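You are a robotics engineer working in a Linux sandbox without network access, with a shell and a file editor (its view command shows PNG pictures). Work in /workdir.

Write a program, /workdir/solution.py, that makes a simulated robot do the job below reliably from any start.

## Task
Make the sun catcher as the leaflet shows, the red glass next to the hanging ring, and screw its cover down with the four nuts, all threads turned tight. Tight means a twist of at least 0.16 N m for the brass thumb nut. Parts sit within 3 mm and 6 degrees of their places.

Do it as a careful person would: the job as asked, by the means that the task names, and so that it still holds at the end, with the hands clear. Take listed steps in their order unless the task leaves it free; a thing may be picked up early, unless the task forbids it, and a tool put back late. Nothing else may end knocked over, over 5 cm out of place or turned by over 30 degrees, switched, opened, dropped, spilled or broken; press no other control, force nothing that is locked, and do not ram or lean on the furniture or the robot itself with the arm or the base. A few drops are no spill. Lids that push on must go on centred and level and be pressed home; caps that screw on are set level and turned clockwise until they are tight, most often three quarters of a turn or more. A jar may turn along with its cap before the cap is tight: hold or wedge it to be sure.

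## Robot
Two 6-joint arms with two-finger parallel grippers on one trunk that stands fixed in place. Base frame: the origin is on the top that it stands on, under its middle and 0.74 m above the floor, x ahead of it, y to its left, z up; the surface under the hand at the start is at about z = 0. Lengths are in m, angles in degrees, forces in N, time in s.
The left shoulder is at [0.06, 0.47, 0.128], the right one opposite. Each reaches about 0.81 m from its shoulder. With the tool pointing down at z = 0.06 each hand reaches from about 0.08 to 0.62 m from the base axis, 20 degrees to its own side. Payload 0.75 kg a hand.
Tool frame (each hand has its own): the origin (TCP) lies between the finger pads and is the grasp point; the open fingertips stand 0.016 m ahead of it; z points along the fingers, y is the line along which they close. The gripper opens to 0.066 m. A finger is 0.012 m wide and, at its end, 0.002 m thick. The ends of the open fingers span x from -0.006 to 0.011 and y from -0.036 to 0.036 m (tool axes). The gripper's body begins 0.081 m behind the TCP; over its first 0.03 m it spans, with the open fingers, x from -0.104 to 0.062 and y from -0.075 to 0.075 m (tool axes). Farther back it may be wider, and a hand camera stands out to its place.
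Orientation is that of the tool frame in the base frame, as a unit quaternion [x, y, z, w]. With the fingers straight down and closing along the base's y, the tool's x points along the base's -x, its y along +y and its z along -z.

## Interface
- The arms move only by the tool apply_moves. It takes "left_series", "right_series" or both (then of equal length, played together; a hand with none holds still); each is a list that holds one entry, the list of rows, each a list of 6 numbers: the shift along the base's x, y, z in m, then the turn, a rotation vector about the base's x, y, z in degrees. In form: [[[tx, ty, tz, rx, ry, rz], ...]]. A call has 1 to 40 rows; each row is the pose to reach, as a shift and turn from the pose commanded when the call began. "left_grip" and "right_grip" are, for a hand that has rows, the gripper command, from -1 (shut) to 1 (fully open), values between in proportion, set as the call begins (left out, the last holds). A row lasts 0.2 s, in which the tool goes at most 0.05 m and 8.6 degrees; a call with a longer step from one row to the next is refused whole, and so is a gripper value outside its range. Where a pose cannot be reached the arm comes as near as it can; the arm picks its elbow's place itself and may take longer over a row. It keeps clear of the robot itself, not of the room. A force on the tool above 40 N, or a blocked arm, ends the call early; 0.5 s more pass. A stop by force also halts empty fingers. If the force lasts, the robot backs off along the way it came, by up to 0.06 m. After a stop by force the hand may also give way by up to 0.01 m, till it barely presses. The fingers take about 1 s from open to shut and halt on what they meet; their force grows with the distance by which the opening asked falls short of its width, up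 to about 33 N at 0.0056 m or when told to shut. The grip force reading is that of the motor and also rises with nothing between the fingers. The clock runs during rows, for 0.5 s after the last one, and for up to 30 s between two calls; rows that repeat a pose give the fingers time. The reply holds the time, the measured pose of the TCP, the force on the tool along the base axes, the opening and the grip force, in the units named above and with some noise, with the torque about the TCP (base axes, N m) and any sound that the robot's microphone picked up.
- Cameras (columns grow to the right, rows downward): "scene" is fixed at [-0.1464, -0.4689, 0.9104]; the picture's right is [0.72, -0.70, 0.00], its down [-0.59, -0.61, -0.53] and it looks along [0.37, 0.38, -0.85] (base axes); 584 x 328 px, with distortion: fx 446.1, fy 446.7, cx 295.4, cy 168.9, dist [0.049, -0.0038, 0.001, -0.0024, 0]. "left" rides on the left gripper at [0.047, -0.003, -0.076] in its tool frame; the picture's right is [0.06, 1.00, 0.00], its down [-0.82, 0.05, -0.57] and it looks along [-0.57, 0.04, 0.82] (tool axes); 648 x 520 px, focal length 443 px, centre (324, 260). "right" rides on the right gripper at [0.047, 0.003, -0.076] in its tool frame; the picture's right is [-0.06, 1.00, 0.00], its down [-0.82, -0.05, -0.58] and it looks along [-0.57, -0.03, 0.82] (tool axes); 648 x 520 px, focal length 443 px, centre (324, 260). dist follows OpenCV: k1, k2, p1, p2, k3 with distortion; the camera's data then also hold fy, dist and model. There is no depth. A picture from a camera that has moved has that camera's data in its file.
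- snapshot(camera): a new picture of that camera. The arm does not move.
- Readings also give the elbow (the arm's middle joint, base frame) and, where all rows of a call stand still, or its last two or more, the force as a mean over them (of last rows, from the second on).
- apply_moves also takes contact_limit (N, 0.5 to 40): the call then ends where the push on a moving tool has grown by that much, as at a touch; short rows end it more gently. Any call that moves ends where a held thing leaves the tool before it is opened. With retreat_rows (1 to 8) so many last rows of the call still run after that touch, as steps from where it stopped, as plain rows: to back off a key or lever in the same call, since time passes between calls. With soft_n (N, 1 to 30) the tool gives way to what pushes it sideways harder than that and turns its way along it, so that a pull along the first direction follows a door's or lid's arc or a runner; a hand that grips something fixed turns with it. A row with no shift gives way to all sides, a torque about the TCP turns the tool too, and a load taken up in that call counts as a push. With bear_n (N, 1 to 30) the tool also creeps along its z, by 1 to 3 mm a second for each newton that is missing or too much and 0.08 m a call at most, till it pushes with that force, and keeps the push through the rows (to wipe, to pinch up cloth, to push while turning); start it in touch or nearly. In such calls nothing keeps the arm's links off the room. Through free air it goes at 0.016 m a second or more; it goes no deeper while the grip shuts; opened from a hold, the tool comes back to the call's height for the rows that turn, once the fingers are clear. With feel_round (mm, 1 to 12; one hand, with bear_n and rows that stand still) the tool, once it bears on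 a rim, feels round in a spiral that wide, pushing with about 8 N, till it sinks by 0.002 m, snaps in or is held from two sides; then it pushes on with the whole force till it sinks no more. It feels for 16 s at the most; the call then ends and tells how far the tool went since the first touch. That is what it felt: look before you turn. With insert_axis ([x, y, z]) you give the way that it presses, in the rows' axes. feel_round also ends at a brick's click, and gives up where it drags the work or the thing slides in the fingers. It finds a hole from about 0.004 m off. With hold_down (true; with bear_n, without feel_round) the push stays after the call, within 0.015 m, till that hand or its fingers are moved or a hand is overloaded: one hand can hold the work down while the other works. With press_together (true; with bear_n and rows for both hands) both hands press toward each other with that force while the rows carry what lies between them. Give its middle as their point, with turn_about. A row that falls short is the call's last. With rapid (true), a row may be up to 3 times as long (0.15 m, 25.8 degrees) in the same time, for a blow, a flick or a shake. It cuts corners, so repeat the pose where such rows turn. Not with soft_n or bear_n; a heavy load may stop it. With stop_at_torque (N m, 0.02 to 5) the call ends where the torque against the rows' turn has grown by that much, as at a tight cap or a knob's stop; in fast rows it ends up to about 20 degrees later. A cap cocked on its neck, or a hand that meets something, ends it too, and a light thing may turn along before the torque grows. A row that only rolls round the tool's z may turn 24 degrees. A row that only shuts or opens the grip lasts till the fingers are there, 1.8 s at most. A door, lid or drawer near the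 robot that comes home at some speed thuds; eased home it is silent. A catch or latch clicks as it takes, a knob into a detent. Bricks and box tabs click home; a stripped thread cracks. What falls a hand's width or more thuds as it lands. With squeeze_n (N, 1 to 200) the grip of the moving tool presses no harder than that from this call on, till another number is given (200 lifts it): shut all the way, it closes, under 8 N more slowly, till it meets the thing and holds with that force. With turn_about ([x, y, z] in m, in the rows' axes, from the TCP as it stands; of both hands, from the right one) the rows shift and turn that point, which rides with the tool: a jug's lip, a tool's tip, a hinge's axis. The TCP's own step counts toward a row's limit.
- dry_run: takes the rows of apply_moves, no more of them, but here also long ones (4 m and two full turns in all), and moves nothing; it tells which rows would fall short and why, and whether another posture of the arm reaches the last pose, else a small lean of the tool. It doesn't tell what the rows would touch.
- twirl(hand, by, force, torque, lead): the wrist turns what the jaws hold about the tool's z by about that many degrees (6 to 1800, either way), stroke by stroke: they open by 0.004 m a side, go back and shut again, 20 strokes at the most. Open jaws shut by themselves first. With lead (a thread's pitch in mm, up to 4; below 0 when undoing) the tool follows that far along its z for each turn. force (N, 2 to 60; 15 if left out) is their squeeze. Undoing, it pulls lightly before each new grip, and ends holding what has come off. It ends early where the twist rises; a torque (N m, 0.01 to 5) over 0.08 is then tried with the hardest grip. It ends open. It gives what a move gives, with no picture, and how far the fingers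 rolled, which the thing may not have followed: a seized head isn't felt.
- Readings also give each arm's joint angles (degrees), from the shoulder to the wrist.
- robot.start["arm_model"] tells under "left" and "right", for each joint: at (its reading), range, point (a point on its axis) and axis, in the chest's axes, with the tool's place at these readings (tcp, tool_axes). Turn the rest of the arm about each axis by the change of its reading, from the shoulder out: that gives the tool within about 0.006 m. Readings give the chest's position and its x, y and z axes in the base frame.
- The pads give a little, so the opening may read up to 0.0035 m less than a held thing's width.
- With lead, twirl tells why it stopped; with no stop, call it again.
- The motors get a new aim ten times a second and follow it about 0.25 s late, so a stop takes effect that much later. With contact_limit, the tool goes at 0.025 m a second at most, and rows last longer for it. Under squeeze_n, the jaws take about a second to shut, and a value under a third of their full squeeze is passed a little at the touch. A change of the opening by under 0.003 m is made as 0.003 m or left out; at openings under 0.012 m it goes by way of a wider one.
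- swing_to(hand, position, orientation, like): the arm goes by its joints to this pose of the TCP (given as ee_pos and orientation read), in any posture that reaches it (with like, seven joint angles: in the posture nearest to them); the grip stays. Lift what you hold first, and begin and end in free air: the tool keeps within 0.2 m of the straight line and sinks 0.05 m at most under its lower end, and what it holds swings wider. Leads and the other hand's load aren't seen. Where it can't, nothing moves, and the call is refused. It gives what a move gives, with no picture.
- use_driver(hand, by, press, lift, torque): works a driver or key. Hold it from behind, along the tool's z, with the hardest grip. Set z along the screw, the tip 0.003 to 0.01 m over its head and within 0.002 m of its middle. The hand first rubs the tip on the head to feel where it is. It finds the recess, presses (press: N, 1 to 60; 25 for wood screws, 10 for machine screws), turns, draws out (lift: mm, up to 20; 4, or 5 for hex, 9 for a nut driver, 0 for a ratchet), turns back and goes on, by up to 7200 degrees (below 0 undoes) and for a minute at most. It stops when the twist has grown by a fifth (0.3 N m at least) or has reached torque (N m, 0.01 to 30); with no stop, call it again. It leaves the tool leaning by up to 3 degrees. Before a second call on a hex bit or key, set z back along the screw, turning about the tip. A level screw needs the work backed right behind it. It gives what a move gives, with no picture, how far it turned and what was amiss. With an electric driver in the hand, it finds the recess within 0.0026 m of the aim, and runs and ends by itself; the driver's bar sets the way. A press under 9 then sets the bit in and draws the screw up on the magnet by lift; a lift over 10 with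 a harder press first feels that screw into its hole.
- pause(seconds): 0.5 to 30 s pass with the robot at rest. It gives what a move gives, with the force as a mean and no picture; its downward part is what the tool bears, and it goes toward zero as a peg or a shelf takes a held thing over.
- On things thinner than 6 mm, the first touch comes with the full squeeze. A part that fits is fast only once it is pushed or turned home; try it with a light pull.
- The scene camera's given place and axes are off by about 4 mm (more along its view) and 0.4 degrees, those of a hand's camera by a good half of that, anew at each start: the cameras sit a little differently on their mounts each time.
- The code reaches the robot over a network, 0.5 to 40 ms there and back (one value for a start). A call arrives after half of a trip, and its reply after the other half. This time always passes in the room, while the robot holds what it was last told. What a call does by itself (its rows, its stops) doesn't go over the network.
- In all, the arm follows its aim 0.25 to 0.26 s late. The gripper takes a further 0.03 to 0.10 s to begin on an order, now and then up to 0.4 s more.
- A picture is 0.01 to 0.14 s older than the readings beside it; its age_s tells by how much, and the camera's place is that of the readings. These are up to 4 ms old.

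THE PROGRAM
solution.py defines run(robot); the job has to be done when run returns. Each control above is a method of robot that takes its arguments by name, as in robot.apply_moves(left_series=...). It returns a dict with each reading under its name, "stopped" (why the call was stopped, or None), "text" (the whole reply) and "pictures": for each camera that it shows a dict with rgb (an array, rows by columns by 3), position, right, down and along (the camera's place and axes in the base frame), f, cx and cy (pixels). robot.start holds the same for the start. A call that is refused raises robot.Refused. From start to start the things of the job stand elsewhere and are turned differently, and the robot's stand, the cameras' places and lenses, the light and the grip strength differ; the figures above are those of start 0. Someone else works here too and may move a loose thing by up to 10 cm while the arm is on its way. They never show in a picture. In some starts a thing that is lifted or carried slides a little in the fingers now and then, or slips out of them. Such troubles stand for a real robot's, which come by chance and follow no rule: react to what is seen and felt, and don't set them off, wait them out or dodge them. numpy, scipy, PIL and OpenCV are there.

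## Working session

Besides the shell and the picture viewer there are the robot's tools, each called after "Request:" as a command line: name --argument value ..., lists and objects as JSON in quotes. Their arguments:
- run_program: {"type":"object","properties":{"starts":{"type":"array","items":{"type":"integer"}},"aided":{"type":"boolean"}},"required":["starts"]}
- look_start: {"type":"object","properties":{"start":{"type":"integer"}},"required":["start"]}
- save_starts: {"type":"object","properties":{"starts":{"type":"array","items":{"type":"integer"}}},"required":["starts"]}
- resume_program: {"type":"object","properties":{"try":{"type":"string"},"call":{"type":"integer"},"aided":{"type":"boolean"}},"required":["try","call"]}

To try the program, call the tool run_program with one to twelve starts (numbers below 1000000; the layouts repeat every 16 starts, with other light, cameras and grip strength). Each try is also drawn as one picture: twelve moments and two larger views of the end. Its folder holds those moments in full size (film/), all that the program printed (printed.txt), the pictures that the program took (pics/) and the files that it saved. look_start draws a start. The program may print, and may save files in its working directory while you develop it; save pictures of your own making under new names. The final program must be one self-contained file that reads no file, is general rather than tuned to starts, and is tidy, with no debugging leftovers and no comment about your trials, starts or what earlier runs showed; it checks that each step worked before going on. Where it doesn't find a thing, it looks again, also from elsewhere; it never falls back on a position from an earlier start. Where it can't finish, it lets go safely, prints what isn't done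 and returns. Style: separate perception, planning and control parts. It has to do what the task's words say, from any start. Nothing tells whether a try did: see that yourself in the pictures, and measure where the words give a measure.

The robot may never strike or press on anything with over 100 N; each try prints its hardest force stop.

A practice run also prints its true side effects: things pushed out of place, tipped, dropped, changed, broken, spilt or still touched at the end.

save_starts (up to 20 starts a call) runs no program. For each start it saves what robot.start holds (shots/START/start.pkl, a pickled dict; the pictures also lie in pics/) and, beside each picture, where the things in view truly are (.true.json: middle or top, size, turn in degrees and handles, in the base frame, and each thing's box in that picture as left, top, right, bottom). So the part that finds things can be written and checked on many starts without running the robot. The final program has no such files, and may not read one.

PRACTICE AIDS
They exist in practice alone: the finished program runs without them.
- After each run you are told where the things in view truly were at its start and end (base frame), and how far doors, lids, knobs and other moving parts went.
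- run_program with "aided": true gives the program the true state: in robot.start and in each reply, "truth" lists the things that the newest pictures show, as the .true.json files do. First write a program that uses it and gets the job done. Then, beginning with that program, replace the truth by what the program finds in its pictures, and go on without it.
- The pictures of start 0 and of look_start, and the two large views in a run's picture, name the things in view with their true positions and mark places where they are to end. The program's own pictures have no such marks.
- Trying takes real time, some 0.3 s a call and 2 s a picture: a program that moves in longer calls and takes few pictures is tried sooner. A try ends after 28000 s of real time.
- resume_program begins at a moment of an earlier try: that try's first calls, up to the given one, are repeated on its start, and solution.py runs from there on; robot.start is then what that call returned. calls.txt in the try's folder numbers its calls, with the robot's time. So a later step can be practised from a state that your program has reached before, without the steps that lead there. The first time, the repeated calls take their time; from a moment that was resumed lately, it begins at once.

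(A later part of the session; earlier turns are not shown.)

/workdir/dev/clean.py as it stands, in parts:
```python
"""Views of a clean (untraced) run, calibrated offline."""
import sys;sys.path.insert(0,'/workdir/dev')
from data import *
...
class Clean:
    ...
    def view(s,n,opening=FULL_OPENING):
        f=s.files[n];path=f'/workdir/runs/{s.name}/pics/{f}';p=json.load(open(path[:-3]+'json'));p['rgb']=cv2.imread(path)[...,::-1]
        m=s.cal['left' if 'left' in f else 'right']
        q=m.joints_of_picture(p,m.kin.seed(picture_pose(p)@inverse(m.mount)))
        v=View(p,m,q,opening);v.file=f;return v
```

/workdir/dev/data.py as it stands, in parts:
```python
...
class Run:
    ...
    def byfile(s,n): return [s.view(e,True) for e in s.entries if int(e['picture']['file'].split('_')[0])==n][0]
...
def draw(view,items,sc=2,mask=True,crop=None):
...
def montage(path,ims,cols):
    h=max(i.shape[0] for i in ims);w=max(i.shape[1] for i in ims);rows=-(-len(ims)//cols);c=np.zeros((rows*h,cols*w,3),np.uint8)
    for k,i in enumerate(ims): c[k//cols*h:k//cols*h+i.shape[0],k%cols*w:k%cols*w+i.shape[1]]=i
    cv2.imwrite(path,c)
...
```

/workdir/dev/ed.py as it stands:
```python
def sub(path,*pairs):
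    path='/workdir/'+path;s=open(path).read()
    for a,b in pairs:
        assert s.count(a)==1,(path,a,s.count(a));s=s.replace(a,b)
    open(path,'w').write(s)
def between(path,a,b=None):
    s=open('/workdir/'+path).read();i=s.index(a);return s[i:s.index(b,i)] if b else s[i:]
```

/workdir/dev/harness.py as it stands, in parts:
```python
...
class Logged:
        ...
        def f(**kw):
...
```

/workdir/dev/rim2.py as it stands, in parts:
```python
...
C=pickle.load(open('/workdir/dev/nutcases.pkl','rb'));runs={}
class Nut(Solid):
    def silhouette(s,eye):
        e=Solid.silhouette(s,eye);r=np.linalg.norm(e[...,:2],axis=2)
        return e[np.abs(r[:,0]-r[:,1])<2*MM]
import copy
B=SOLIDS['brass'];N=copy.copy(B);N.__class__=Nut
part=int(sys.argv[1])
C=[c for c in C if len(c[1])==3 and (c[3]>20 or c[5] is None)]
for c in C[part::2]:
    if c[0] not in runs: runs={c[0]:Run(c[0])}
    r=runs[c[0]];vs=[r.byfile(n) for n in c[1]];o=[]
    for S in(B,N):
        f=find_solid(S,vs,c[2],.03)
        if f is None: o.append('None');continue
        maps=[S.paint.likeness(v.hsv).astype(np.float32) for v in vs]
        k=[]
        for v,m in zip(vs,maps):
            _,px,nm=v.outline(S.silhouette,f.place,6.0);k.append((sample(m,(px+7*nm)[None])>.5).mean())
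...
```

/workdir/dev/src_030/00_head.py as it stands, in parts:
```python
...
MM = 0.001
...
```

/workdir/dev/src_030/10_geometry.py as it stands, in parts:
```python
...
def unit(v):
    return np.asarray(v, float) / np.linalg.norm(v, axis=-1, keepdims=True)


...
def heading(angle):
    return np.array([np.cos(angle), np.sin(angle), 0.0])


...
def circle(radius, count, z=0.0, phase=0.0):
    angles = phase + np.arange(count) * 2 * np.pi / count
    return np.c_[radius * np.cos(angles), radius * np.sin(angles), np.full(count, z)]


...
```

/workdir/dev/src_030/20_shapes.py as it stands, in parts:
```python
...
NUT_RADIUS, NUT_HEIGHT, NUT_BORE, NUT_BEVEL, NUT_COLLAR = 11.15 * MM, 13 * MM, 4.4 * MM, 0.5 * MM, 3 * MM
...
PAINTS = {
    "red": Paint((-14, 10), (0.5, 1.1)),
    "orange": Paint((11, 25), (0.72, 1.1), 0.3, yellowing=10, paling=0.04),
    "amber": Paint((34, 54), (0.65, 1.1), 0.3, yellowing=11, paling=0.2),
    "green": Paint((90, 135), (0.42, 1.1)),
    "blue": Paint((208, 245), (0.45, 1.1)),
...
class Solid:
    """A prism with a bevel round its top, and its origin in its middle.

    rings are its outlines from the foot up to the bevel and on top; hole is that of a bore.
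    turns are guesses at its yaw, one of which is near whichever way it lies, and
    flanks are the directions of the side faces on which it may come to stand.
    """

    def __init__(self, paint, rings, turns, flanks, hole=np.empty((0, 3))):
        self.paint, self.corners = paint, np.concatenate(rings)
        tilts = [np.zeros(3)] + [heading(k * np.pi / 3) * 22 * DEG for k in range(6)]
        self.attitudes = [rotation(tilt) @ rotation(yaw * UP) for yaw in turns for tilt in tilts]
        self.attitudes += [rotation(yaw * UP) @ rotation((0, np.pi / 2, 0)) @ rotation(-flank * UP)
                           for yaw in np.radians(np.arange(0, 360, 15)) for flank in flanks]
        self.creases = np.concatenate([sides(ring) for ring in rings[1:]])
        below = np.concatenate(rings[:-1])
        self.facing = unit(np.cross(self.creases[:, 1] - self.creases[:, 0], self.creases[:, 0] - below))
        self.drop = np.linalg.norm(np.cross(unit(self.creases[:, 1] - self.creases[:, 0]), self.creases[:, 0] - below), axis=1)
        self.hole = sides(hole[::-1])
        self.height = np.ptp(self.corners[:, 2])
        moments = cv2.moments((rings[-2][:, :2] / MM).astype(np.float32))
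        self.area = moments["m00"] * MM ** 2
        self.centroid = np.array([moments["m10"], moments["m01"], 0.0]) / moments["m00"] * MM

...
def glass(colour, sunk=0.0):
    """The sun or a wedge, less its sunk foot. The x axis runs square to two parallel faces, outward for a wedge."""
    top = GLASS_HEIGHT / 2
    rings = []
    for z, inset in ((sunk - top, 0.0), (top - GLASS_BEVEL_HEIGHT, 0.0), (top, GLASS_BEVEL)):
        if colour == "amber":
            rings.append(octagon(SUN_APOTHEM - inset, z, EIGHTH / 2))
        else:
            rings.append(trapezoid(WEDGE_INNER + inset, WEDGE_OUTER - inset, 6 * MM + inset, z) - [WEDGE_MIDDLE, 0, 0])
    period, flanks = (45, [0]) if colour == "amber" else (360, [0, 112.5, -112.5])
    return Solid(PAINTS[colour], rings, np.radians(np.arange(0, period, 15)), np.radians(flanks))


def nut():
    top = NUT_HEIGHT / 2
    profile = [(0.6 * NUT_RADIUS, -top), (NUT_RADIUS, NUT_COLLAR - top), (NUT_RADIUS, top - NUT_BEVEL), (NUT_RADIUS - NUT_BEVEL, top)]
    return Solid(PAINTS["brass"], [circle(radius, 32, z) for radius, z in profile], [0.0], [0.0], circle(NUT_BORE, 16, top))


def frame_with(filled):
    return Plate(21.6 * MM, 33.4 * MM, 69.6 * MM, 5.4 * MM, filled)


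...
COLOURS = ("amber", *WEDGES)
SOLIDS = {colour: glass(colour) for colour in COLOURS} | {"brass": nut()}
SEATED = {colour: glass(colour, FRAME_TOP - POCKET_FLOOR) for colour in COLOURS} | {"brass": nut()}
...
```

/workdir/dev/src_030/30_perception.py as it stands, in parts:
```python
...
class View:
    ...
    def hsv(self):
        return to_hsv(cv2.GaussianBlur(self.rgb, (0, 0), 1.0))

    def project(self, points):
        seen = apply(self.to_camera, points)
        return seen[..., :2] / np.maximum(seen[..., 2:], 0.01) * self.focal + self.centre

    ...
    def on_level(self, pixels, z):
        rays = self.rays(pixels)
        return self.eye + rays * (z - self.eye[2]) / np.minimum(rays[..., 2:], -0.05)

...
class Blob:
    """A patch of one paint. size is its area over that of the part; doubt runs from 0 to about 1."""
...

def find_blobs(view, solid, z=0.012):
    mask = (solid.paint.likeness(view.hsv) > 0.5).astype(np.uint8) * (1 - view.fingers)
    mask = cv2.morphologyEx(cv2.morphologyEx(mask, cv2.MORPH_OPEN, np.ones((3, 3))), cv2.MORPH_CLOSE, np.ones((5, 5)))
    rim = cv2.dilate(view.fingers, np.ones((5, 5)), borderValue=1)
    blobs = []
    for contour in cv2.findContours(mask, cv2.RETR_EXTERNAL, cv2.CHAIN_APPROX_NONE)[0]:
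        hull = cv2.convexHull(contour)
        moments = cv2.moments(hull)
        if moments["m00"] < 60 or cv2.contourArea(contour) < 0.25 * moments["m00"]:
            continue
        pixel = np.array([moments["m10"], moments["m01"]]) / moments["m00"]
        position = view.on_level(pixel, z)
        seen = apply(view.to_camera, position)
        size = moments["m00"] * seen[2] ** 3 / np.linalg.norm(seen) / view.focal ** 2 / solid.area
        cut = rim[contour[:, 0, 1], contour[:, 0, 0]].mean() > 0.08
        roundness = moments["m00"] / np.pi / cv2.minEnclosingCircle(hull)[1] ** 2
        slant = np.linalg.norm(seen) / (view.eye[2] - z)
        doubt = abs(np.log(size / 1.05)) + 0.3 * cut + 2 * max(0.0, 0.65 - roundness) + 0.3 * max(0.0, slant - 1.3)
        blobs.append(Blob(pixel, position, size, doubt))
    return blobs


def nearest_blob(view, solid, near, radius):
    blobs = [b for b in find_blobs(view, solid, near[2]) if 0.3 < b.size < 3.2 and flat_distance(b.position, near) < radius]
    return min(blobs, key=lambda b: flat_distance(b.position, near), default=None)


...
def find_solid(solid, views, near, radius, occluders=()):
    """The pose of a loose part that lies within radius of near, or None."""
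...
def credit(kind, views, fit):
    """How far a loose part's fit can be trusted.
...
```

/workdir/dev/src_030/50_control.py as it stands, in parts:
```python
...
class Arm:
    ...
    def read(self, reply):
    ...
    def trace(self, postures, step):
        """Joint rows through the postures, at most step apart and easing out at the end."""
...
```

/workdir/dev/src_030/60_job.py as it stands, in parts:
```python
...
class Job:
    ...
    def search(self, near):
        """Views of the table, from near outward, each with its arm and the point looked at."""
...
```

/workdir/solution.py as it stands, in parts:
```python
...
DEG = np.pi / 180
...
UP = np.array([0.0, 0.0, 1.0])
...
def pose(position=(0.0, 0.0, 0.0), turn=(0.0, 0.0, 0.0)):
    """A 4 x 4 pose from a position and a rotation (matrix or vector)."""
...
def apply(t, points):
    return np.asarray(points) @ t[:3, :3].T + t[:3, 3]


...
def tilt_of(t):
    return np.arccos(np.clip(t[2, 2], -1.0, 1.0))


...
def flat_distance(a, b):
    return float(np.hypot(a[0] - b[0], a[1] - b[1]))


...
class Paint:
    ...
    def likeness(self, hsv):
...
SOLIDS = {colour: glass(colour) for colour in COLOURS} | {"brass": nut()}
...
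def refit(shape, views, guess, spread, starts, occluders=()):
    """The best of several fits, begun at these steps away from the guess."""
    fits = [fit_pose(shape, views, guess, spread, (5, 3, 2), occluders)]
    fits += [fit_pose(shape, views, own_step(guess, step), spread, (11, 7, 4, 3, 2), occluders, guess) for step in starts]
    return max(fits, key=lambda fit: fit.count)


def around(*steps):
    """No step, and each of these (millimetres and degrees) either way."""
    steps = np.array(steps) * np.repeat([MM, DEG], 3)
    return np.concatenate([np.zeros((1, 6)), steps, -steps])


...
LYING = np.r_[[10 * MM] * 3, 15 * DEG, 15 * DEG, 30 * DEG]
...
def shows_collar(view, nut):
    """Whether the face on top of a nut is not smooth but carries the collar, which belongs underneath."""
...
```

View /tmp/m.png

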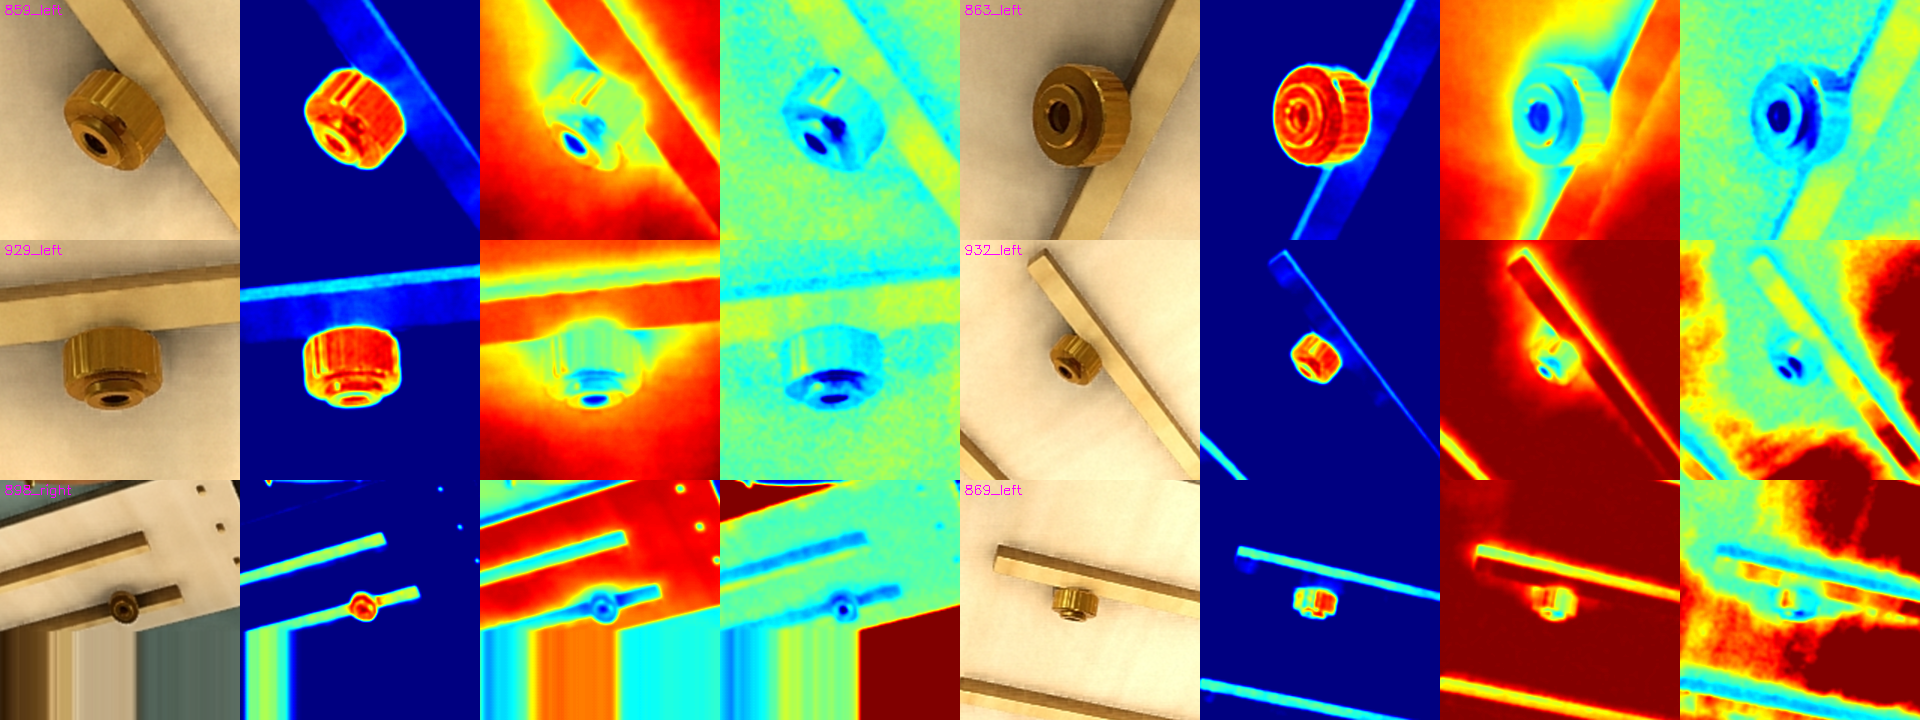

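```bash
cd /workdir && python - <<'EOF'
import sys;sys.path.insert(0,'/workdir/dev')
from ed import *
old=between('src/30_perception.py','def find_blobs(','def nearest_blob(')
new='''def patches(view, solid, mask, z):
    """The outline and the blob of each patch in a mask."""
    mask = cv2.morphologyEx(cv2.morphologyEx(mask, cv2.MORPH_OPEN, np.ones((3, 3))), cv2.MORPH_CLOSE, np.ones((5, 5)))
    rim = cv2.dilate(view.fingers, np.ones((5, 5)), borderValue=1)
    for contour in cv2.findContours(mask, cv2.RETR_EXTERNAL, cv2.CHAIN_APPROX_NONE)[0]:
        hull = cv2.convexHull(contour)
        moments = cv2.moments(hull)
        if moments["m00"] < 60:
            continue
        pixel = np.array([moments["m10"], moments["m01"]]) / moments["m00"]
        position = view.on_level(pixel, z)
        seen = apply(view.to_camera, position)
        size = moments["m00"] * seen[2] ** 3 / np.linalg.norm(seen) / view.focal ** 2 / solid.area
        cut = rim[contour[:, 0, 1], contour[:, 0, 0]].mean() > 0.08
        roundness = moments["m00"] / np.pi / cv2.minEnclosingCircle(hull)[1] ** 2
        slant = np.linalg.norm(seen) / (view.eye[2] - z)
        doubt = abs(np.log(size / 1.05)) + 0.3 * cut + 2 * max(0.0, 0.65 - roundness) + 0.3 * max(0.0, slant - 1.3)
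        yield contour, Blob(pixel, position, size, doubt)


def find_blobs(view, solid, z=0.012):
    """The patches of a part's paint. One that is too large may be the part against paler wood, so its richer core is tried too."""
    mask = (solid.paint.likeness(view.hsv) > 0.5).astype(np.uint8) * (1 - view.fingers)
    blobs = []
    for saturation in (0.0, 0.7, 0.82):
        large = np.zeros_like(mask)
        for contour, blob in patches(view, solid, mask * (view.hsv[..., 1] > saturation), z):
            if cv2.contourArea(contour) > 0.25 * cv2.contourArea(cv2.convexHull(contour)):
                blobs.append(blob)
            if blob.size > 1.8:
                cv2.fillPoly(large, [contour], 1)
        mask *= large
    return blobs


'''
sub('src/30_perception.py',(old,new))
EOF
python dev/build.py && cp dev/sol_030.py solution.py && python - <<'EOF'
import sys;sys.path.insert(0,'/workdir/dev')
from clean import *
C=Clean('030_start208');p=np.array([.269,.294,.012]);S=SOLIDS['brass']
for n in(841,856,859,863,866,869,887,890,898,904,926,929,932):
    v=C.view(n);print(n,[((b.position*1e3).round(),round(float(b.size),2),round(float(b.doubt),2)) for b in find_blobs(v,S) if flat_distance(b.position,p)<.04 and b.size>.2])
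ims=[]
for ns in[(859,863),(926,929),(859,863,929)]:
    vs=[C.view(n) for n in ns];f=find_solid(S,vs,p,.03)
    print(ns,f.position*1e3,tilt_of(f.place)/DEG,f.support,credit('brass',vs,f))
    ims+=[draw(v,[(S,f.place)],2,False,(v.project(f.position),70)) for v in vs]
montage('/tmp/m.png',ims,4)
EOF
```

```text
841 [(array([284., 295.,  12.]), 1.95, 1.66), (array([271., 292.,  12.]), 0.76, 0.67)]
856 [(array([269., 295.,  12.]), 1.27, 0.19)]
859 [(array([265., 300.,  12.]), 5.06, 2.37), (array([270., 292.,  12.]), 1.05, 0.0)]
863 [(array([275., 300.,  12.]), 6.79, 2.82), (array([269., 295.,  12.]), 1.28, 0.2)]
866 [(array([269., 295.,  12.]), 1.27, 0.19)]
869 [(array([281., 300.,  12.]), 6.04, 2.7), (array([269., 289.,  12.]), 0.72, 0.37), (array([265., 309.,  12.]), 0.85, 1.41)]
887 [(array([275., 292.,  12.]), 1.06, 0.12)]
890 [(array([293., 295.,  12.]), 7.23, 3.01), (array([272., 280.,  12.]), 0.57, 0.73), (array([267., 305.,  12.]), 1.21, 1.35)]
898 [(array([288., 316.,  12.]), 5.64, 3.32), (array([288., 316.,  12.]), 4.84, 3.2), (array([271., 318.,  12.]), 0.94, 0.48)]
904 [(array([270., 297.,  12.]), 3.72, 2.77), (array([270., 298.,  12.]), 3.24, 2.67), (array([269., 300.,  12.]), 1.01, 0.71)]
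926 [(array([264., 300.,  12.]), 4.55, 2.27), (array([269., 292.,  12.]), 1.07, 0.01)]
929 [(array([295., 301.,  12.]), 8.13, 3.06), (array([266., 291.,  12.]), 0.99, 0.06)]
932 [(array([258., 300.,  12.]), 3.51, 1.8), (array([269., 292.,  12.]), 0.89, 0.17)]
(859, 863) [267.51 293.53  17.15] 13.774345327132442 0.5934065934065934 0.6734065934065934
(926, 929) [267.24 293.79  17.47] 43.06429023298726 0.7058823529411765 0.7858823529411765
(859, 863, 929) [267.44 294.16  18.18] 43.61794843406725 0.6988416988416989 0.7788416988416988
```

View /tmp/m.png

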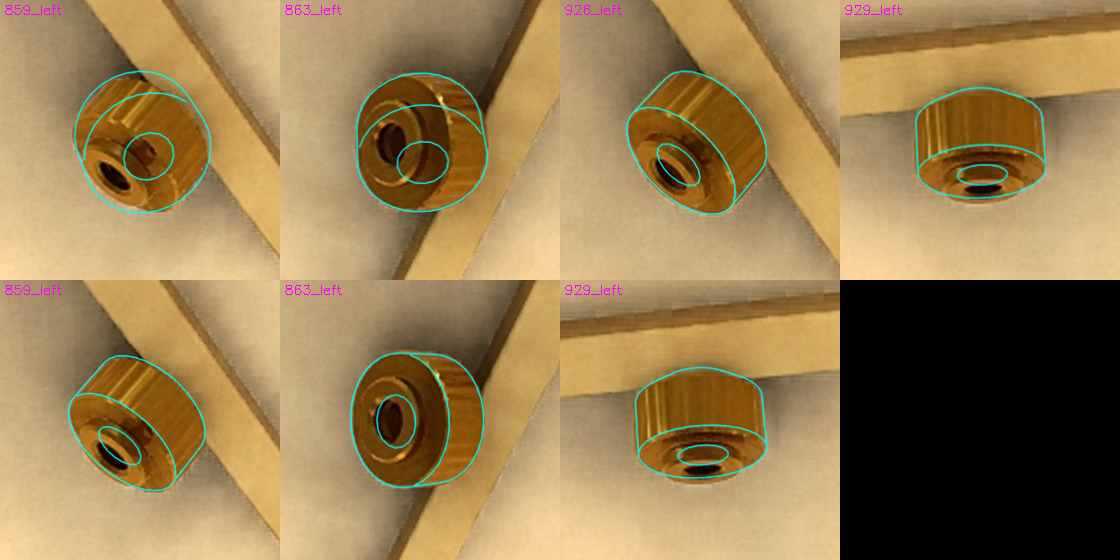

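```bash
cd /workdir && python - <<'EOF'
import sys;sys.path.insert(0,'/workdir/dev')
from ed import *
sub('src/20_shapes.py',
('''    turns are guesses at its yaw, one of which is near whichever way it lies, and
    flanks are the directions of the side faces on which it may come to stand.
''','''    turns are guesses at its yaw, one of which is near whichever way it lies, leans are
    the tilts at which it may rest against something, and flanks are the directions of the
    side faces on which it may come to stand.
'''),
('def __init__(self, paint, rings, turns, flanks, hole=np.empty((0, 3))):','def __init__(self, paint, rings, turns, leans, flanks, hole=np.empty((0, 3))):'),
('tilts = [np.zeros(3)] + [heading(k * np.pi / 3) * 22 * DEG for k in range(6)]','tilts = [np.zeros(3)] + [tilt for lean in leans for tilt in circle(lean, round(lean / (3.7 * DEG)))]'),
('np.radians(np.arange(0, period, 15)), np.radians(flanks))','np.radians(np.arange(0, period, 15)), [22 * DEG], np.radians(flanks))'),
('''    return Solid(PAINTS["brass"], [circle(radius, 32, z) for radius, z in profile], [0.0], [0.0], circle(NUT_BORE, 16, top))''',
'''    rings = [circle(radius, 32, z) for radius, z in profile]
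    return Solid(PAINTS["brass"], rings, [0.0], [22 * DEG, 48 * DEG], [0.0], circle(NUT_BORE, 16, top))'''))
EOF
grep -n "def circle" -A6 src/10_geometry.py; python dev/build.py && cp dev/sol_030.py solution.py && python - <<'EOF'
import sys;sys.path.insert(0,'/workdir/dev')
from clean import *
C=Clean('030_start208');p=np.array([.269,.294,.012]);S=SOLIDS['brass']
for ns in[(859,863),(926,929),(859,863,929),(863,929)]:
    vs=[C.view(n) for n in ns];f=find_solid(S,vs,p,.03)
    print(ns,f.position*1e3,tilt_of(f.place)/DEG,f.support,credit('brass',vs,f),[(bool(shows_collar(v,f.place)),round(np.arccos(unit(v.eye-f.position)@f.place[:3,2])/DEG)) for v in vs])
EOF
grep -l "" runs/*/trace.txt | xargs grep -h "attitude_of_nut" | awk '{t=$NF; gsub(/[t\]]/,"",t); if (t+0>12) print}' | head -5;  grep -c "attitude_of_nut" runs/02[3-9]*/trace.txt | head -0; for f in runs/02[3-9]*/trace.txt; do grep -H "attitude_of_nut" $f | awk '{t=$NF; gsub(/[t\]]/,"",t); if (t+0>12) print}' | tr -s ' '; done
```

```text
82:def circle(radius, count, z=0.0, phase=0.0):
83-    angles = phase + np.arange(count) * 2 * np.pi / count
84-    return np.c_[radius * np.cos(angles), radius * np.sin(angles), np.full(count, z)]
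85-
86-
87-def hand_pose(position, yaw, pitch=0.0):
88-    """Fingers down, the camera looking toward yaw; a pitch above 0 steepens its view."""
(859, 863) [267.59 294.26  18.33] 43.954533846247514 0.7329545454545454 0.8129545454545454 [(True, 60), (True, 40)]
(926, 929) [267.21 293.76  17.9 ] 43.15272618446837 0.6764705882352942 0.7564705882352941 [(True, 57), (False, 65)]
(859, 863, 929) [267.09 294.33  20.14] 48.03255797511886 0.7065637065637066 0.6665637065637066 [(False, 63), (True, 43), (False, 70)]
(863, 929) [266.89 293.89  20.69] 48.55745863056886 0.6763005780346821 0.6363005780346821 [(True, 44), (False, 71)]
 135  169.3      attitude_of_nut  -> [225 52 11 y32 t89] 
 145  183.2      attitude_of_nut  -> [225 52 11 y32 t89] 
 155  197.1      attitude_of_nut  -> [225 52 11 y32 t89] 
 165  211.1      attitude_of_nut  -> [225 52 11 y32 t89] 
 139  165.4      attitude_of_nut  -> [195 89 11 y61 t90] 
runs/024_start1/trace.txt: 135 169.3 attitude_of_nut -> [225 52 11 y32 t89] 
runs/024_start1/trace.txt: 145 183.2 attitude_of_nut -> [225 52 11 y32 t89] 
runs/024_start1/trace.txt: 155 197.1 attitude_of_nut -> [225 52 11 y32 t89] 
runs/024_start1/trace.txt: 165 211.1 attitude_of_nut -> [225 52 11 y32 t89] 
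runs/024_start12/trace.txt: 139 165.4 attitude_of_nut -> [195 89 11 y61 t90] 
runs/024_start12/trace.txt: 161 196.2 attitude_of_nut -> [188 -11 8 y136 t178] 
runs/024_start12/trace.txt: 167 203.1 attitude_of_nut -> [188 -11 8 y139 t178] 
runs/024_start12/trace.txt: 192 238.8 attitude_of_nut -> [439 126 11 y59 t89] 
runs/024_start12/trace.txt: 199 247.0 attitude_of_nut -> [439 126 10 y59 t90] 
runs/024_start12/trace.txt: 209 260.9 attitude_of_nut -> [439 126 11 y59 t89] 
runs/024_start14/trace.txt: 140 181.5 attitude_of_nut -> [370 102 14 y-121 t92] 
runs/024_start14/trace.txt: 150 195.6 attitude_of_nut -> [370 102 13 y-121 t91] 
runs/024_start14/trace.txt: 215 284.3 attitude_of_nut -> [149 105 11 y-150 t91] 
runs/024_start14/trace.txt: 222 292.6 attitude_of_nut -> [150 105 11 y-149 t90] 
runs/024_start2/trace.txt: 156 188.2 attitude_of_nut -> [154 84 12 y-90 t90] 
runs/024_start2/trace.txt: 178 216.3 attitude_of_nut -> [188 121 8 y31 t178] 
runs/024_start2/trace.txt: 184 223.2 attitude_of_nut -> [188 121 9 y91 t178] 
runs/024_start2/trace.txt: 210 263.4 attitude_of_nut -> [402 125 10 y58 t89] 
runs/024_start2/trace.txt: 220 277.2 attitude_of_nut -> [402 124 10 y59 t89] 
runs/024_start2/trace.txt: 230 291.4 attitude_of_nut -> [402 124 10 y59 t89] 
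runs/025_start10/trace.txt: 770 1120.2 attitude_of_nut -> [234 358 11 y-88 t41] 
runs/025_start10/trace.txt:1137 1641.8 attitude_of_nut -> [279 -218 15 y-165 t161] 
runs/025_start10/trace.txt:1152 1664.9 attitude_of_nut -> [279 -219 15 y-118 t149] 
runs/025_start15/trace.txt:1113 1594.2 attitude_of_nut -> [209 79 11 y-46 t91] 
runs/025_start15/trace.txt:1142 1635.4 attitude_of_nut -> [151 49 10 y19 t89] 
runs/025_start16/trace.txt: 732 1105.3 attitude_of_nut -> [149 376 9 y-96 t24] 
runs/026_start32/trace.txt: 770 1124.0 attitude_of_nut -> [148 376 9 y-96 t25] 
runs/026_start42/trace.txt: 696 1020.3 attitude_of_nut -> [233 359 11 y-88 t42] 
runs/028_start32/trace.txt: 781 1133.6 attitude_of_nut -> [149 375 9 y-95 t24] 
runs/028_start46/trace.txt: 562 799.8 attitude_of_nut -> [72 338 9 y139 t178] 
runs/028_start46/trace.txt: 584 828.0 attitude_of_nut -> [150 112 10 y-89 t89] 
runs/028_start46/trace.txt: 611 864.8 attitude_of_nut -> [158 141 13 y-98 t93] 
runs/028_start46/trace.txt: 633 895.9 attitude_of_nut -> [137 100 2 y73 t157] 
runs/028_start46/trace.txt: 655 922.0 attitude_of_nut -> [149 145 7 y83 t178] 
runs/028_start46/trace.txt: 677 954.1 attitude_of_nut -> [140 108 11 y27 t89] 
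runs/028_start48/trace.txt: 758 1094.8 attitude_of_nut -> [148 375 9 y-99 t24] 
runs/029_start49/trace.txt: 761 1014.4 attitude_of_nut -> [432 -26 41 y67 t22] 
```

```bash
cd /workdir && python - <<'EOF'
import sys;sys.path.insert(0,'/workdir/dev')
from ed import *
old=between('src/20_shapes.py','def nut():','def frame_with(')
new='''class Nut(Solid):
    """A thumb nut: smooth on top, with a collar underneath."""

    OVER = np.array([1, -1, -1])

    def __init__(self):
        top = NUT_HEIGHT / 2
        profile = [(0.6 * NUT_RADIUS, -top), (NUT_RADIUS, NUT_COLLAR - top), (NUT_RADIUS, top - NUT_BEVEL), (NUT_RADIUS - NUT_BEVEL, top)]
        rest = [0.0], [22 * DEG, 48 * DEG], [0.0], circle(NUT_BORE, 16, top)
        super().__init__(PAINTS["brass"], [circle(radius, 32, z) for radius, z in profile], *rest)
        self.upturned = Solid(PAINTS["brass"], [circle(radius, 32, -z) for radius, z in profile[::-1]], *rest)

    def edges(self, eye):
        return super().edges(eye) if eye[2] > 0 else self.upturned.edges(eye * self.OVER) * self.OVER


'''
sub('src/20_shapes.py',(old,new),
('SOLIDS = {colour: glass(colour) for colour in COLOURS} | {"brass": nut()}','SOLIDS = {colour: glass(colour) for colour in COLOURS} | {"brass": Nut()}'),
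('for colour in COLOURS} | {"brass": nut()}','for colour in COLOURS} | {"brass": Nut()}'))
EOF
python dev/build.py && cp dev/sol_030.py solution.py && grep -h -B8 "attitude_of_nut" runs/028_start46/trace.txt | head -40; python - <<'EOF'
import sys;sys.path.insert(0,'/workdir/dev')
from clean import *
C=Clean('030_start208');p=np.array([.269,.294,.012]);S=SOLIDS['brass'];ims=[]
for ns in[(859,863),(926,929),(859,863,929),(863,929)]:
    vs=[C.view(n) for n in ns];f=find_solid(S,vs,p,.03)
    g=refit(S,vs,f.place@pose(NUT_COLLAR*UP,(np.pi,0,0)),LYING,around((0,0,3,0,0,0),(0,0,0,8,0,0),(0,0,0,0,8,0)))
    print(ns,f.position*1e3,tilt_of(f.place)/DEG,f.support,f.count,'|',g.position*1e3,tilt_of(g.place)/DEG,g.support,g.count)
    ims+=[draw(v,[(S,g.place)],3,False,(v.project(f.position),50)) for v in vs]
montage('/tmp/m.png',ims[:8],4)
EOF
```

```text
 379  449.9    sits #418 cover0 -> False 
 385  456.7    sits #424 cover0 -> True 
 385  456.7  = True 
 385  456.7  DONE cover0 state 386 [254 14 12 y-3 t0]
 385  456.7  start_nut brass0
 385  456.7    seek brass0
 385  456.7      examine L brass (204 160 12)
 391  463.0        find_solid #427 #430 -> fit([204 157 15 y-0 t3] s0.94 v1.00 n170) 
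 391  463.0        attitude_of_nut  -> [204 157 15 y78 t3] 
--
 464  614.0    roll  -> 244 False q6 79 tw 0.14 gf 33  ver [253  14  24] y-93 t0 nut [315  69  34] y-27 t0 
 465  615.1    grip L 0.042 -> 42.3 
 466  616.4  = True 
 466  616.4  DONE brass0 state 466 [255 15 13 y-2 t0]
 466  616.4  start_nut brass2
 466  616.4    seek brass2
 466  616.4      examine L brass (193 260 12)
 472  624.4        find_solid #513 #516 -> fit([195 266 15 y1 t2] s0.94 v1.00 n171) 
 472  624.4        attitude_of_nut  -> [195 266 15 y150 t2] 
--
 554  785.6    roll  -> 263 False q6 99 tw 0.08 gf 33  ver [254  20  24] y-96 t0 nut [189 -33  34] y-143 t0 nut [317  72  34] y86 t0 
 555  786.7    grip L 0.042 -> 42.5 
 556  788.0  = True 
 556  788.0  DONE brass2 state 556 [256 23 11 y-6 t0]
 556  788.0  start_nut brass1
 556  788.0    seek brass1
 556  788.0      examine L brass (68 336 12)
 562  799.8        find_solid #608 #611 -> fit([72 338 6 y-4 t2] s0.99 v1.00 n78) 
 562  799.8        attitude_of_nut  -> [72 338 9 y139 t178] 
--
 571  811.0      resting_attitude  -> [0 0 12 y179 t107] 
 576  818.7      press L ->  F[-0. -2.  3.] 
 577  819.8      grip L 0.033 -> 32.8 
 578  821.3    seek brass1
 578  821.3      examine L brass (150 110 12)
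 584  828.0        refit #630 #634 -> <0.1 -0.0 -0.0|0.0 0.0 -0.4> s0.72 v1.00 
 584  828.0        refit #630 #634 -> <0.6 -0.3 -0.2|-0.1 0.2 -5.1> s0.70 v1.00 
 584  828.0        find_solid #630 #634 -> fit([150 112 10 y81 t89] s0.70 v1.00 n114) 
 584  828.0        attitude_of_nut  -> [150 112 10 y-89 t89] 
--
(859, 863) [267.59 294.26  18.33] 43.954533846247514 0.7329545454545454 129 | [267.08 292.5   21.64] 131.9904572446247 0.8516746411483254 178
(926, 929) [267.21 293.76  17.9 ] 43.15272618446837 0.6764705882352942 115 | [267.12 292.75  21.62] 132.08809105032603 0.8358974358974359 163
(859, 863, 929) [267.09 294.33  20.14] 48.03255797511886 0.7065637065637066 183 | [267.14 292.67  21.75] 132.2170106198862 0.8151815181518152 247
(863, 929) [266.89 293.89  20.69] 48.55745863056886 0.6763005780346821 117 | [266.98 292.59  21.9 ] 132.17167923983027 0.7815533980582524 161
```

View /tmp/m.png

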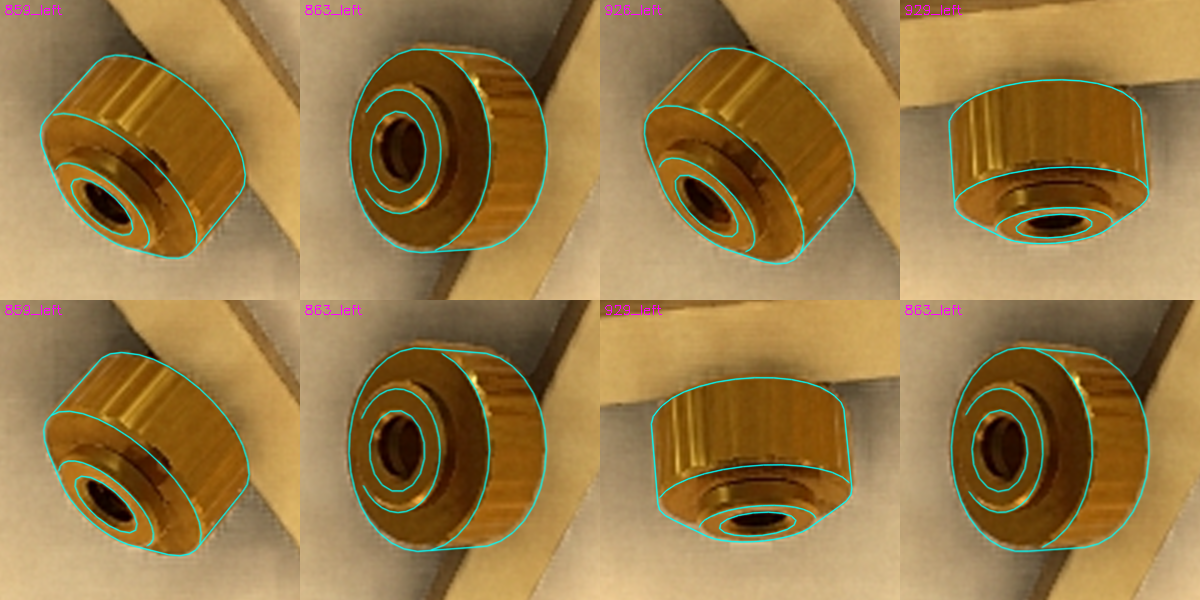

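```bash
cd /workdir && cat > dev/nutset.py <<'EOF'
import sys;sys.path.insert(0,'/workdir/dev')
from data import *
import re,glob,os
def build():
    out=[]
    for f in sorted(glob.glob('/workdir/runs/02[1-9]*/trace.txt')):
        name=f.split('/')[-2];L=open(f).read().split('\n');R=None;kind=None
        for i,l in enumerate(L):
            m=re.search(r'examine [LR] (\w+) \((-?\d+) (-?\d+) (-?\d+)\)',l)
            if m: kind=m[1];near=np.array([int(x) for x in m.groups()[1:]])*MM
            m=re.search(r'find_solid ((?:#\d+ )+)-> fit\(\[(-?\d+) (-?\d+) (-?\d+) y(-?\d+) t(\d+)\] s([\d.]+)',l)
            if m and kind=='brass':
                try: R=R or Run(name)
                except Exception as e: break
                ns=[int(x[1:]) for x in m[1].split()];vs=[R.byfile(n) for n in ns];pos=np.array([int(m[k]) for k in(2,3,4)])*MM
                T=[t for v in vs for t in (v.entry['truth'] or []) if 'nut' in t['name']]
                t=min(T,key=lambda t:flat_distance(np.array(t['centre']),pos),default=None)
                if t and flat_distance(np.array(t['centre']),pos)>.02: t=None
                out.append(dict(run=name,ns=ns,pos=pos,tilt=int(m[6]),support=float(m[7]),truth=t,accepted='attitude' in L[i+1],aided=any(v.entry['truth'] for v in vs)))
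    pickle.dump(out,open('/workdir/dev/nutset.pkl','wb'));return out
_R={}
def views_of(d):
    if d['run'] not in _R: _R.clear();_R[d['run']]=Run(d['run'])
    return [_R[d['run']].byfile(n) for n in d['ns']]
if __name__=='__main__':
    D=build();print(len(D),sum(d['truth'] is None for d in D))
    for d in D:
        t=d['truth']
        if t is None or (t['tilt'] or 0)>10 or d['tilt']>10: print(d['run'],d['ns'],(d['pos']*1e3).round(),d['tilt'],d['support'],d['accepted'],t and (t['tilt'],round(t['centre'][2]*1e3)))
EOF
time python dev/nutset.py
```

```text
498 117
021_start10 [557, 560] [242. 185.  11.] 3 0.84 False (180, 15)
021_start10 [571, 574] [242. 186.  11.] 3 0.82 False (180, 15)
021_start10 [653, 656] [381. 206.  25.] 20 0.29 False None
021_start10 [659, 662] [353. 294.  13.] 26 0.3 False None
021_start10 [665, 668] [233. 359.  10.] 41 0.85 False (41, 10)
021_start11 [413, 416] [367. 188.  -4.] 29 0.39 False None
021_start11 [419, 422] [320. 186.   6.] 16 0.42 False None
021_start11 [665, 668] [384.  18.   6.] 24 0.46 False None
021_start11 [665, 668, 671] [385.  18.   6.] 25 0.4 False None
021_start15 [406, 409] [363.  54.  16.] 27 0.28 False None
021_start15 [423, 426] [324.  86.  16.] 21 0.2 False None
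021_start15 [504, 507] [292.  -6.  41.] 20 0.24 False None
021_start15 [511, 514] [293.   5.  32.] 21 0.2 False None
021_start15 [687, 690] [402.   8.   1.] 22 0.57 False None
021_start15 [687, 690, 693] [403.   7.   5.] 22 0.46 False None
021_start15 [704, 707] [343. 192.  18.] 25 0.29 False None
021_start15 [803, 807] [ 365. -187.    9.] 22 0.49 False None
021_start15 [803, 807, 810] [ 364. -187.   12.] 23 0.43 False None
021_start15 [821, 824] [367. 276.   2.] 23 0.3 False None
021_start15 [827, 830] [305. 196.  30.] 3 0.23 False None
021_start15 [835, 838] [ 303. -225.   37.] 26 0.7 False (0, 43)
021_start7 [418, 421] [334. 163.   1.] 9 0.28 False None
021_start9 [465, 468] [209. 180.   9.] 24 0.92 False (22, 8)
021_start9 [685, 688] [392. 204.  11.] 19 0.26 False None
023_start8 [156, 159] [ 89. 308.  12.] 96 0.54 False (0, 7)
024_start1 [151, 154] [225.  52.  10.] 90 0.79 False (90, 12)
024_start1 [151, 154, 158] [225.  52.  11.] 89 0.77 True (90, 12)
024_start1 [163, 166] [224.  52.  10.] 89 0.78 False (90, 12)
024_start1 [163, 166, 169] [225.  52.  11.] 89 0.74 True (90, 12)
024_start1 [174, 177] [224.  52.  10.] 89 0.76 False (90, 12)
024_start1 [174, 177, 181] [225.  52.  11.] 89 0.75 True (90, 12)
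024_start1 [185, 188] [224.  52.  10.] 89 0.77 False (90, 12)
024_start1 [185, 188, 192] [225.  52.  11.] 89 0.75 True (90, 12)
024_start12 [156, 159] [194.  87.  10.] 85 0.66 False (90, 11)
024_start12 [156, 159, 163] [195.  89.  11.] 90 0.83 True (90, 11)
024_start12 [184, 188] [188. -11.   5.] 2 0.86 True (180, 7)
024_start12 [191, 194] [188. -11.   5.] 2 0.87 True (180, 7)
024_start12 [215, 218] [439. 126.  10.] 89 0.83 False (90, 12)
024_start12 [215, 218, 222] [439. 126.  11.] 89 0.88 True (90, 12)
024_start12 [226, 230] [439. 126.  10.] 90 0.88 True (90, 12)
024_start12 [234, 237] [438. 124.  12.] 89 0.65 False (90, 12)
024_start12 [234, 237, 241] [439. 126.  11.] 89 0.88 True (90, 12)
024_start14 [158, 161] [370. 103.  15.] 87 0.63 False (90, 12)
024_start14 [158, 161, 165] [370. 102.  14.] 92 0.86 True (90, 12)
024_start14 [170, 173] [370. 102.  13.] 91 0.78 False (90, 12)
024_start14 [170, 173, 176] [370. 102.  13.] 91 0.85 True (90, 12)
024_start14 [181, 184] [370. 102.  15.] 92 0.87 False (90, 12)
024_start14 [181, 184, 188] [370. 102.  13.] 91 0.74 False (90, 12)
024_start14 [191, 194] [319. 204.  17.] 94 0.47 False None
024_start14 [191, 194, 198] [316. 201.  22.] 96 0.37 False None
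024_start14 [201, 204] [360. 201.  13.] 97 0.5 False None
024_start14 [201, 204, 208] [357. 205.  23.] 100 0.37 False None
024_start14 [211, 214] [314. 288.  12.] 97 0.52 False None
024_start14 [211, 214, 218] [310. 290.  20.] 99 0.39 False None
024_start14 [245, 248] [149. 105.  11.] 91 0.89 True (90, 12)
024_start14 [252, 256] [150. 105.  11.] 90 0.88 True (90, 12)
024_start2 [176, 179] [154.  84.  14.] 91 0.86 False (90, 11)
024_start2 [176, 179, 182] [154.  84.  12.] 90 0.79 True (90, 11)
024_start2 [203, 207] [188. 121.   5.] 2 0.86 True None
024_start2 [210, 213] [188. 121.   6.] 2 0.85 True None
024_start2 [235, 239] [402. 125.   9.] 89 0.8 False (90, 12)
024_start2 [235, 239, 242] [402. 125.  10.] 89 0.86 True (90, 12)
024_start2 [246, 250] [401. 123.  12.] 86 0.6 False (90, 12)
024_start2 [246, 250, 253] [402. 124.  10.] 89 0.87 True (90, 12)
024_start2 [257, 260] [401. 123.  11.] 87 0.64 False (90, 12)
024_start2 [257, 260, 264] [402. 124.  10.] 89 0.86 True (90, 12)
025_start10 [472, 475] [394. 203.  11.] 96 0.64 False None
025_start10 [472, 475, 478] [390. 203.  10.] 95 0.55 False None
025_start10 [824, 827] [234. 358.  11.] 41 0.86 True (42, 10)
025_start10 [1195, 1198] [ 280. -218.   13.] 23 0.69 False None
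025_start10 [1195, 1198, 1201] [ 280. -218.   12.] 19 0.63 True None
025_start10 [1211, 1214] [ 279. -218.   14.] 30 0.61 False None
025_start10 [1211, 1214, 1217] [ 280. -217.   12.] 31 0.63 True None
025_start10 [1231, 1234] [ 282. -215.   12.] 40 0.57 False None
025_start10 [1231, 1234, 1237] [ 282. -215.   13.] 25 0.56 False None
025_start12 [525, 528] [401. 213.   9.] 95 0.62 False None
025_start12 [525, 528, 531] [401. 213.   9.] 95 0.62 False None
025_start15 [655, 658] [209.  77.   8.] 90 0.61 False (90, 12)
025_start15 [655, 658, 661] [209.  78.   9.] 89 0.62 False (90, 12)
025_start15 [664, 667] [298.  94.  21.] 98 0.37 False None
025_start15 [676, 680] [231.  72.  18.] 99 0.39 False None
025_start15 [699, 702] [209.  79.  11.] 92 0.72 False (90, 12)
025_start15 [699, 702, 705] [209.  78.  10.] 89 0.66 False (90, 12)
025_start15 [714, 718] [245.  33.  16.] 103 0.32 False None
025_start15 [727, 730] [207.  37.  31.] 5 0.14 False None
025_start15 [733, 736] [339. 188.   8.] 95 0.58 False None
025_start15 [733, 736, 739] [339. 188.   8.] 95 0.58 False None
025_start15 [752, 755] [286.  -3.  25.] 21 0.21 False None
025_start15 [765, 768] [316. 196.  12.] 94 0.48 False None
025_start15 [765, 768, 771] [347. 179. -27.] 97 0.39 False None
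025_start15 [774, 777] [363.  44.  13.] 91 0.37 False None
025_start15 [790, 793] [380. 288.  52.] 97 0.32 False None
025_start15 [966, 969] [209.  79.  12.] 92 0.76 False (90, 12)
025_start15 [966, 969, 972] [209.  78.  10.] 89 0.7 False (90, 12)
025_start15 [1087, 1090] [222.  83. -21.] 94 0.56 False (90, 12)
025_start15 [1087, 1090, 1093] [212.  73.  12.] 95 0.4 False (90, 12)
025_start15 [1173, 1176] [209.  79.  12.] 92 0.87 False (90, 12)
025_start15 [1173, 1176, 1179] [209.  79.  11.] 91 0.74 True (90, 12)
025_start15 [1202, 1205] [151.  49.  10.] 90 0.77 False (90, 11)
025_start15 [1202, 1205, 1208] [151.  49.  10.] 89 0.78 True (90, 11)
025_start16 [561, 564] [317. 218.   8.] 95 0.7 False None
025_start16 [561, 564, 567] [317. 218.   8.] 95 0.7 False None
025_start16 [777, 781] [342. 304.  13.] 95 0.62 False None
025_start16 [777, 781, 784] [331. 304.  10.] 94 0.55 False None
025_start16 [787, 790] [149. 376.   9.] 24 0.89 True (24, 8)
025_start19 [550, 553] [328. 213.   9.] 96 0.58 False None
025_start19 [550, 553, 556] [319. 213.   9.] 96 0.52 False None
025_start20 [520, 523] [383. 244.  10.] 94 0.61 False None
025_start20 [520, 523, 527] [383. 244.  10.] 94 0.61 False None
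025_start21 [818, 821] [391. 216.   9.] 94 0.54 False None
025_start21 [818, 821, 824] [391. 216.   9.] 94 0.54 False None
025_start21 [833, 836] [399. 306.  10.] 94 0.54 False None
025_start21 [833, 836, 839] [399. 306.  10.] 94 0.54 False None
025_start29 [690, 693] [384. 298.   7.] 95 0.57 False None
025_start29 [690, 693, 696] [384. 298.   7.] 95 0.57 False None
025_start8 [488, 491] [404. 203.   9.] 95 0.53 False None
025_start8 [488, 491, 494] [398. 203.   9.] 95 0.5 False None
025_start8 [683, 686] [ 90. 308.  12.] 95 0.53 False (0, 7)
026_start30 [735, 738] [349. 202.  10.] 96 0.54 False None
026_start30 [735, 738, 741] [335. 203.  10.] 85 0.49 False None
026_start31 [725, 729] [340. 192.  11.] 94 0.6 False None
026_start31 [725, 729, 732] [340. 192.  11.] 94 0.6 False None
026_start32 [804, 807] [315. 213.   7.] 97 0.48 False None
026_start32 [804, 807, 810] [299. 214.   8.] 97 0.45 False None
026_start32 [819, 822] [346. 304.   8.] 94 0.45 False None
026_start32 [825, 828] [148. 376.   9.] 25 0.88 True (25, 8)
026_start33 [591, 594] [392. 217.  12.] 96 0.55 False None
026_start33 [591, 594, 598] [386. 216.  10.] 95 0.53 False None
026_start34 [506, 509] [371. 220.   7.] 96 0.55 False None
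026_start34 [506, 509, 512] [364. 221.   8.] 96 0.5 False None
026_start35 [913, 916] [349. 307.  10.] 96 0.5 False None
026_start35 [913, 916, 919] [349. 307.  10.] 96 0.5 False None
026_start35 [922, 925] [352. 212.   8.] 96 0.52 False None
026_start35 [922, 925, 929] [343. 212.   9.] 96 0.49 False None
026_start37 [769, 772] [385. 215.   9.] 94 0.63 False None
026_start37 [769, 772, 775] [385. 215.   9.] 94 0.63 False None
026_start37 [778, 781] [377. 308.  20.] 77 0.37 False None
026_start38 [697, 700] [393. 197.  10.] 96 0.51 False None
026_start38 [697, 700, 703] [379. 201.   8.] 94 0.48 False None
026_start39 [440, 443] [332. 163.   9.] 96 0.58 False None
026_start39 [440, 443, 446] [316. 163.   8.] 91 0.48 False None
026_start42 [749, 752] [233. 359.  11.] 42 0.92 True (43, 10)
028_start32 [611, 614] [319. 213.   6.] 96 0.5 False None
028_start32 [611, 614, 617] [305. 214.   9.] 96 0.45 False None
028_start32 [826, 829] [275. 218.   9.] 93 0.6 False None
028_start32 [826, 829, 832] [275. 218.   9.] 93 0.6 False None
028_start32 [835, 838] [149. 375.   9.] 24 0.9 True (24, 8)
028_start35 [892, 895] [348. 307.   8.] 95 0.46 False None
028_start35 [892, 895, 898] [348. 307.   8.] 95 0.46 False None
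028_start35 [901, 904] [352. 212.   8.] 96 0.47 False None
028_start35 [901, 904, 907] [348. 213.   8.] 90 0.38 False None
028_start36 [696, 700] [395. 243.   9.] 95 0.56 False None
028_start36 [696, 700, 703] [395. 243.   9.] 95 0.56 False None
028_start46 [630, 634] [150. 112.  10.] 89 0.7 True (90, 12)
028_start46 [655, 658] [157. 141.  15.] 84 0.55 False (90, 12)
028_start46 [655, 658, 661] [158. 141.  13.] 93 0.64 True (90, 12)
028_start46 [681, 684] [136.  99.  -1.] 23 0.83 True None
028_start46 [704, 707] [149. 145.   4.] 2 0.84 True (180, 7)
028_start46 [726, 729] [140. 108.  11.] 89 0.91 True (90, 11)
028_start47 [487, 490] [392. 180.  11.] 94 0.51 False None
028_start47 [487, 490, 493] [392. 180.  11.] 94 0.51 False None
028_start47 [760, 763] [402. 269.  -1.] 79 0.37 False None
028_start48 [767, 770] [272. 216.   9.] 84 0.58 False None
028_start48 [767, 770, 773] [272. 216.   9.] 84 0.58 False None
028_start48 [776, 779] [331. 213.   7.] 95 0.54 False None
028_start48 [776, 779, 782] [336. 215.  18.] 96 0.38 False None
028_start48 [786, 789] [316. 301.   4.] 98 0.53 False None
028_start48 [786, 789, 792] [316. 301.   4.] 98 0.53 False None
028_start48 [795, 798] [273. 308.  11.] 95 0.57 False None
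028_start48 [795, 798, 801] [273. 308.  11.] 95 0.57 False None
028_start48 [804, 807] [296. 306.  12.] 92 0.5 False None
028_start48 [804, 807, 810] [292. 308.  10.] 95 0.5 False None
028_start48 [813, 816] [148. 375.   9.] 24 0.91 True (24, 8)
028_start49 [640, 643] [415. 221.  20.] 95 0.33 False None
028_start49 [646, 649] [353. 214.   8.] 95 0.58 False None
028_start49 [646, 649, 652] [345. 218.  10.] 93 0.47 False None
028_start51 [790, 793] [351. 303.   8.] 95 0.59 False None
028_start51 [790, 793, 796] [351. 303.   8.] 95 0.59 False None
028_start51 [799, 802] [350. 213.  10.] 97 0.57 False None
028_start51 [799, 802, 805] [344. 213.   9.] 96 0.56 False None
029_start49 [815, 818] [432. -26.  41.] 22 0.91 True (24, 41)
real	0m20.778s
user	0m17.619s
sys	0m0.583s
```

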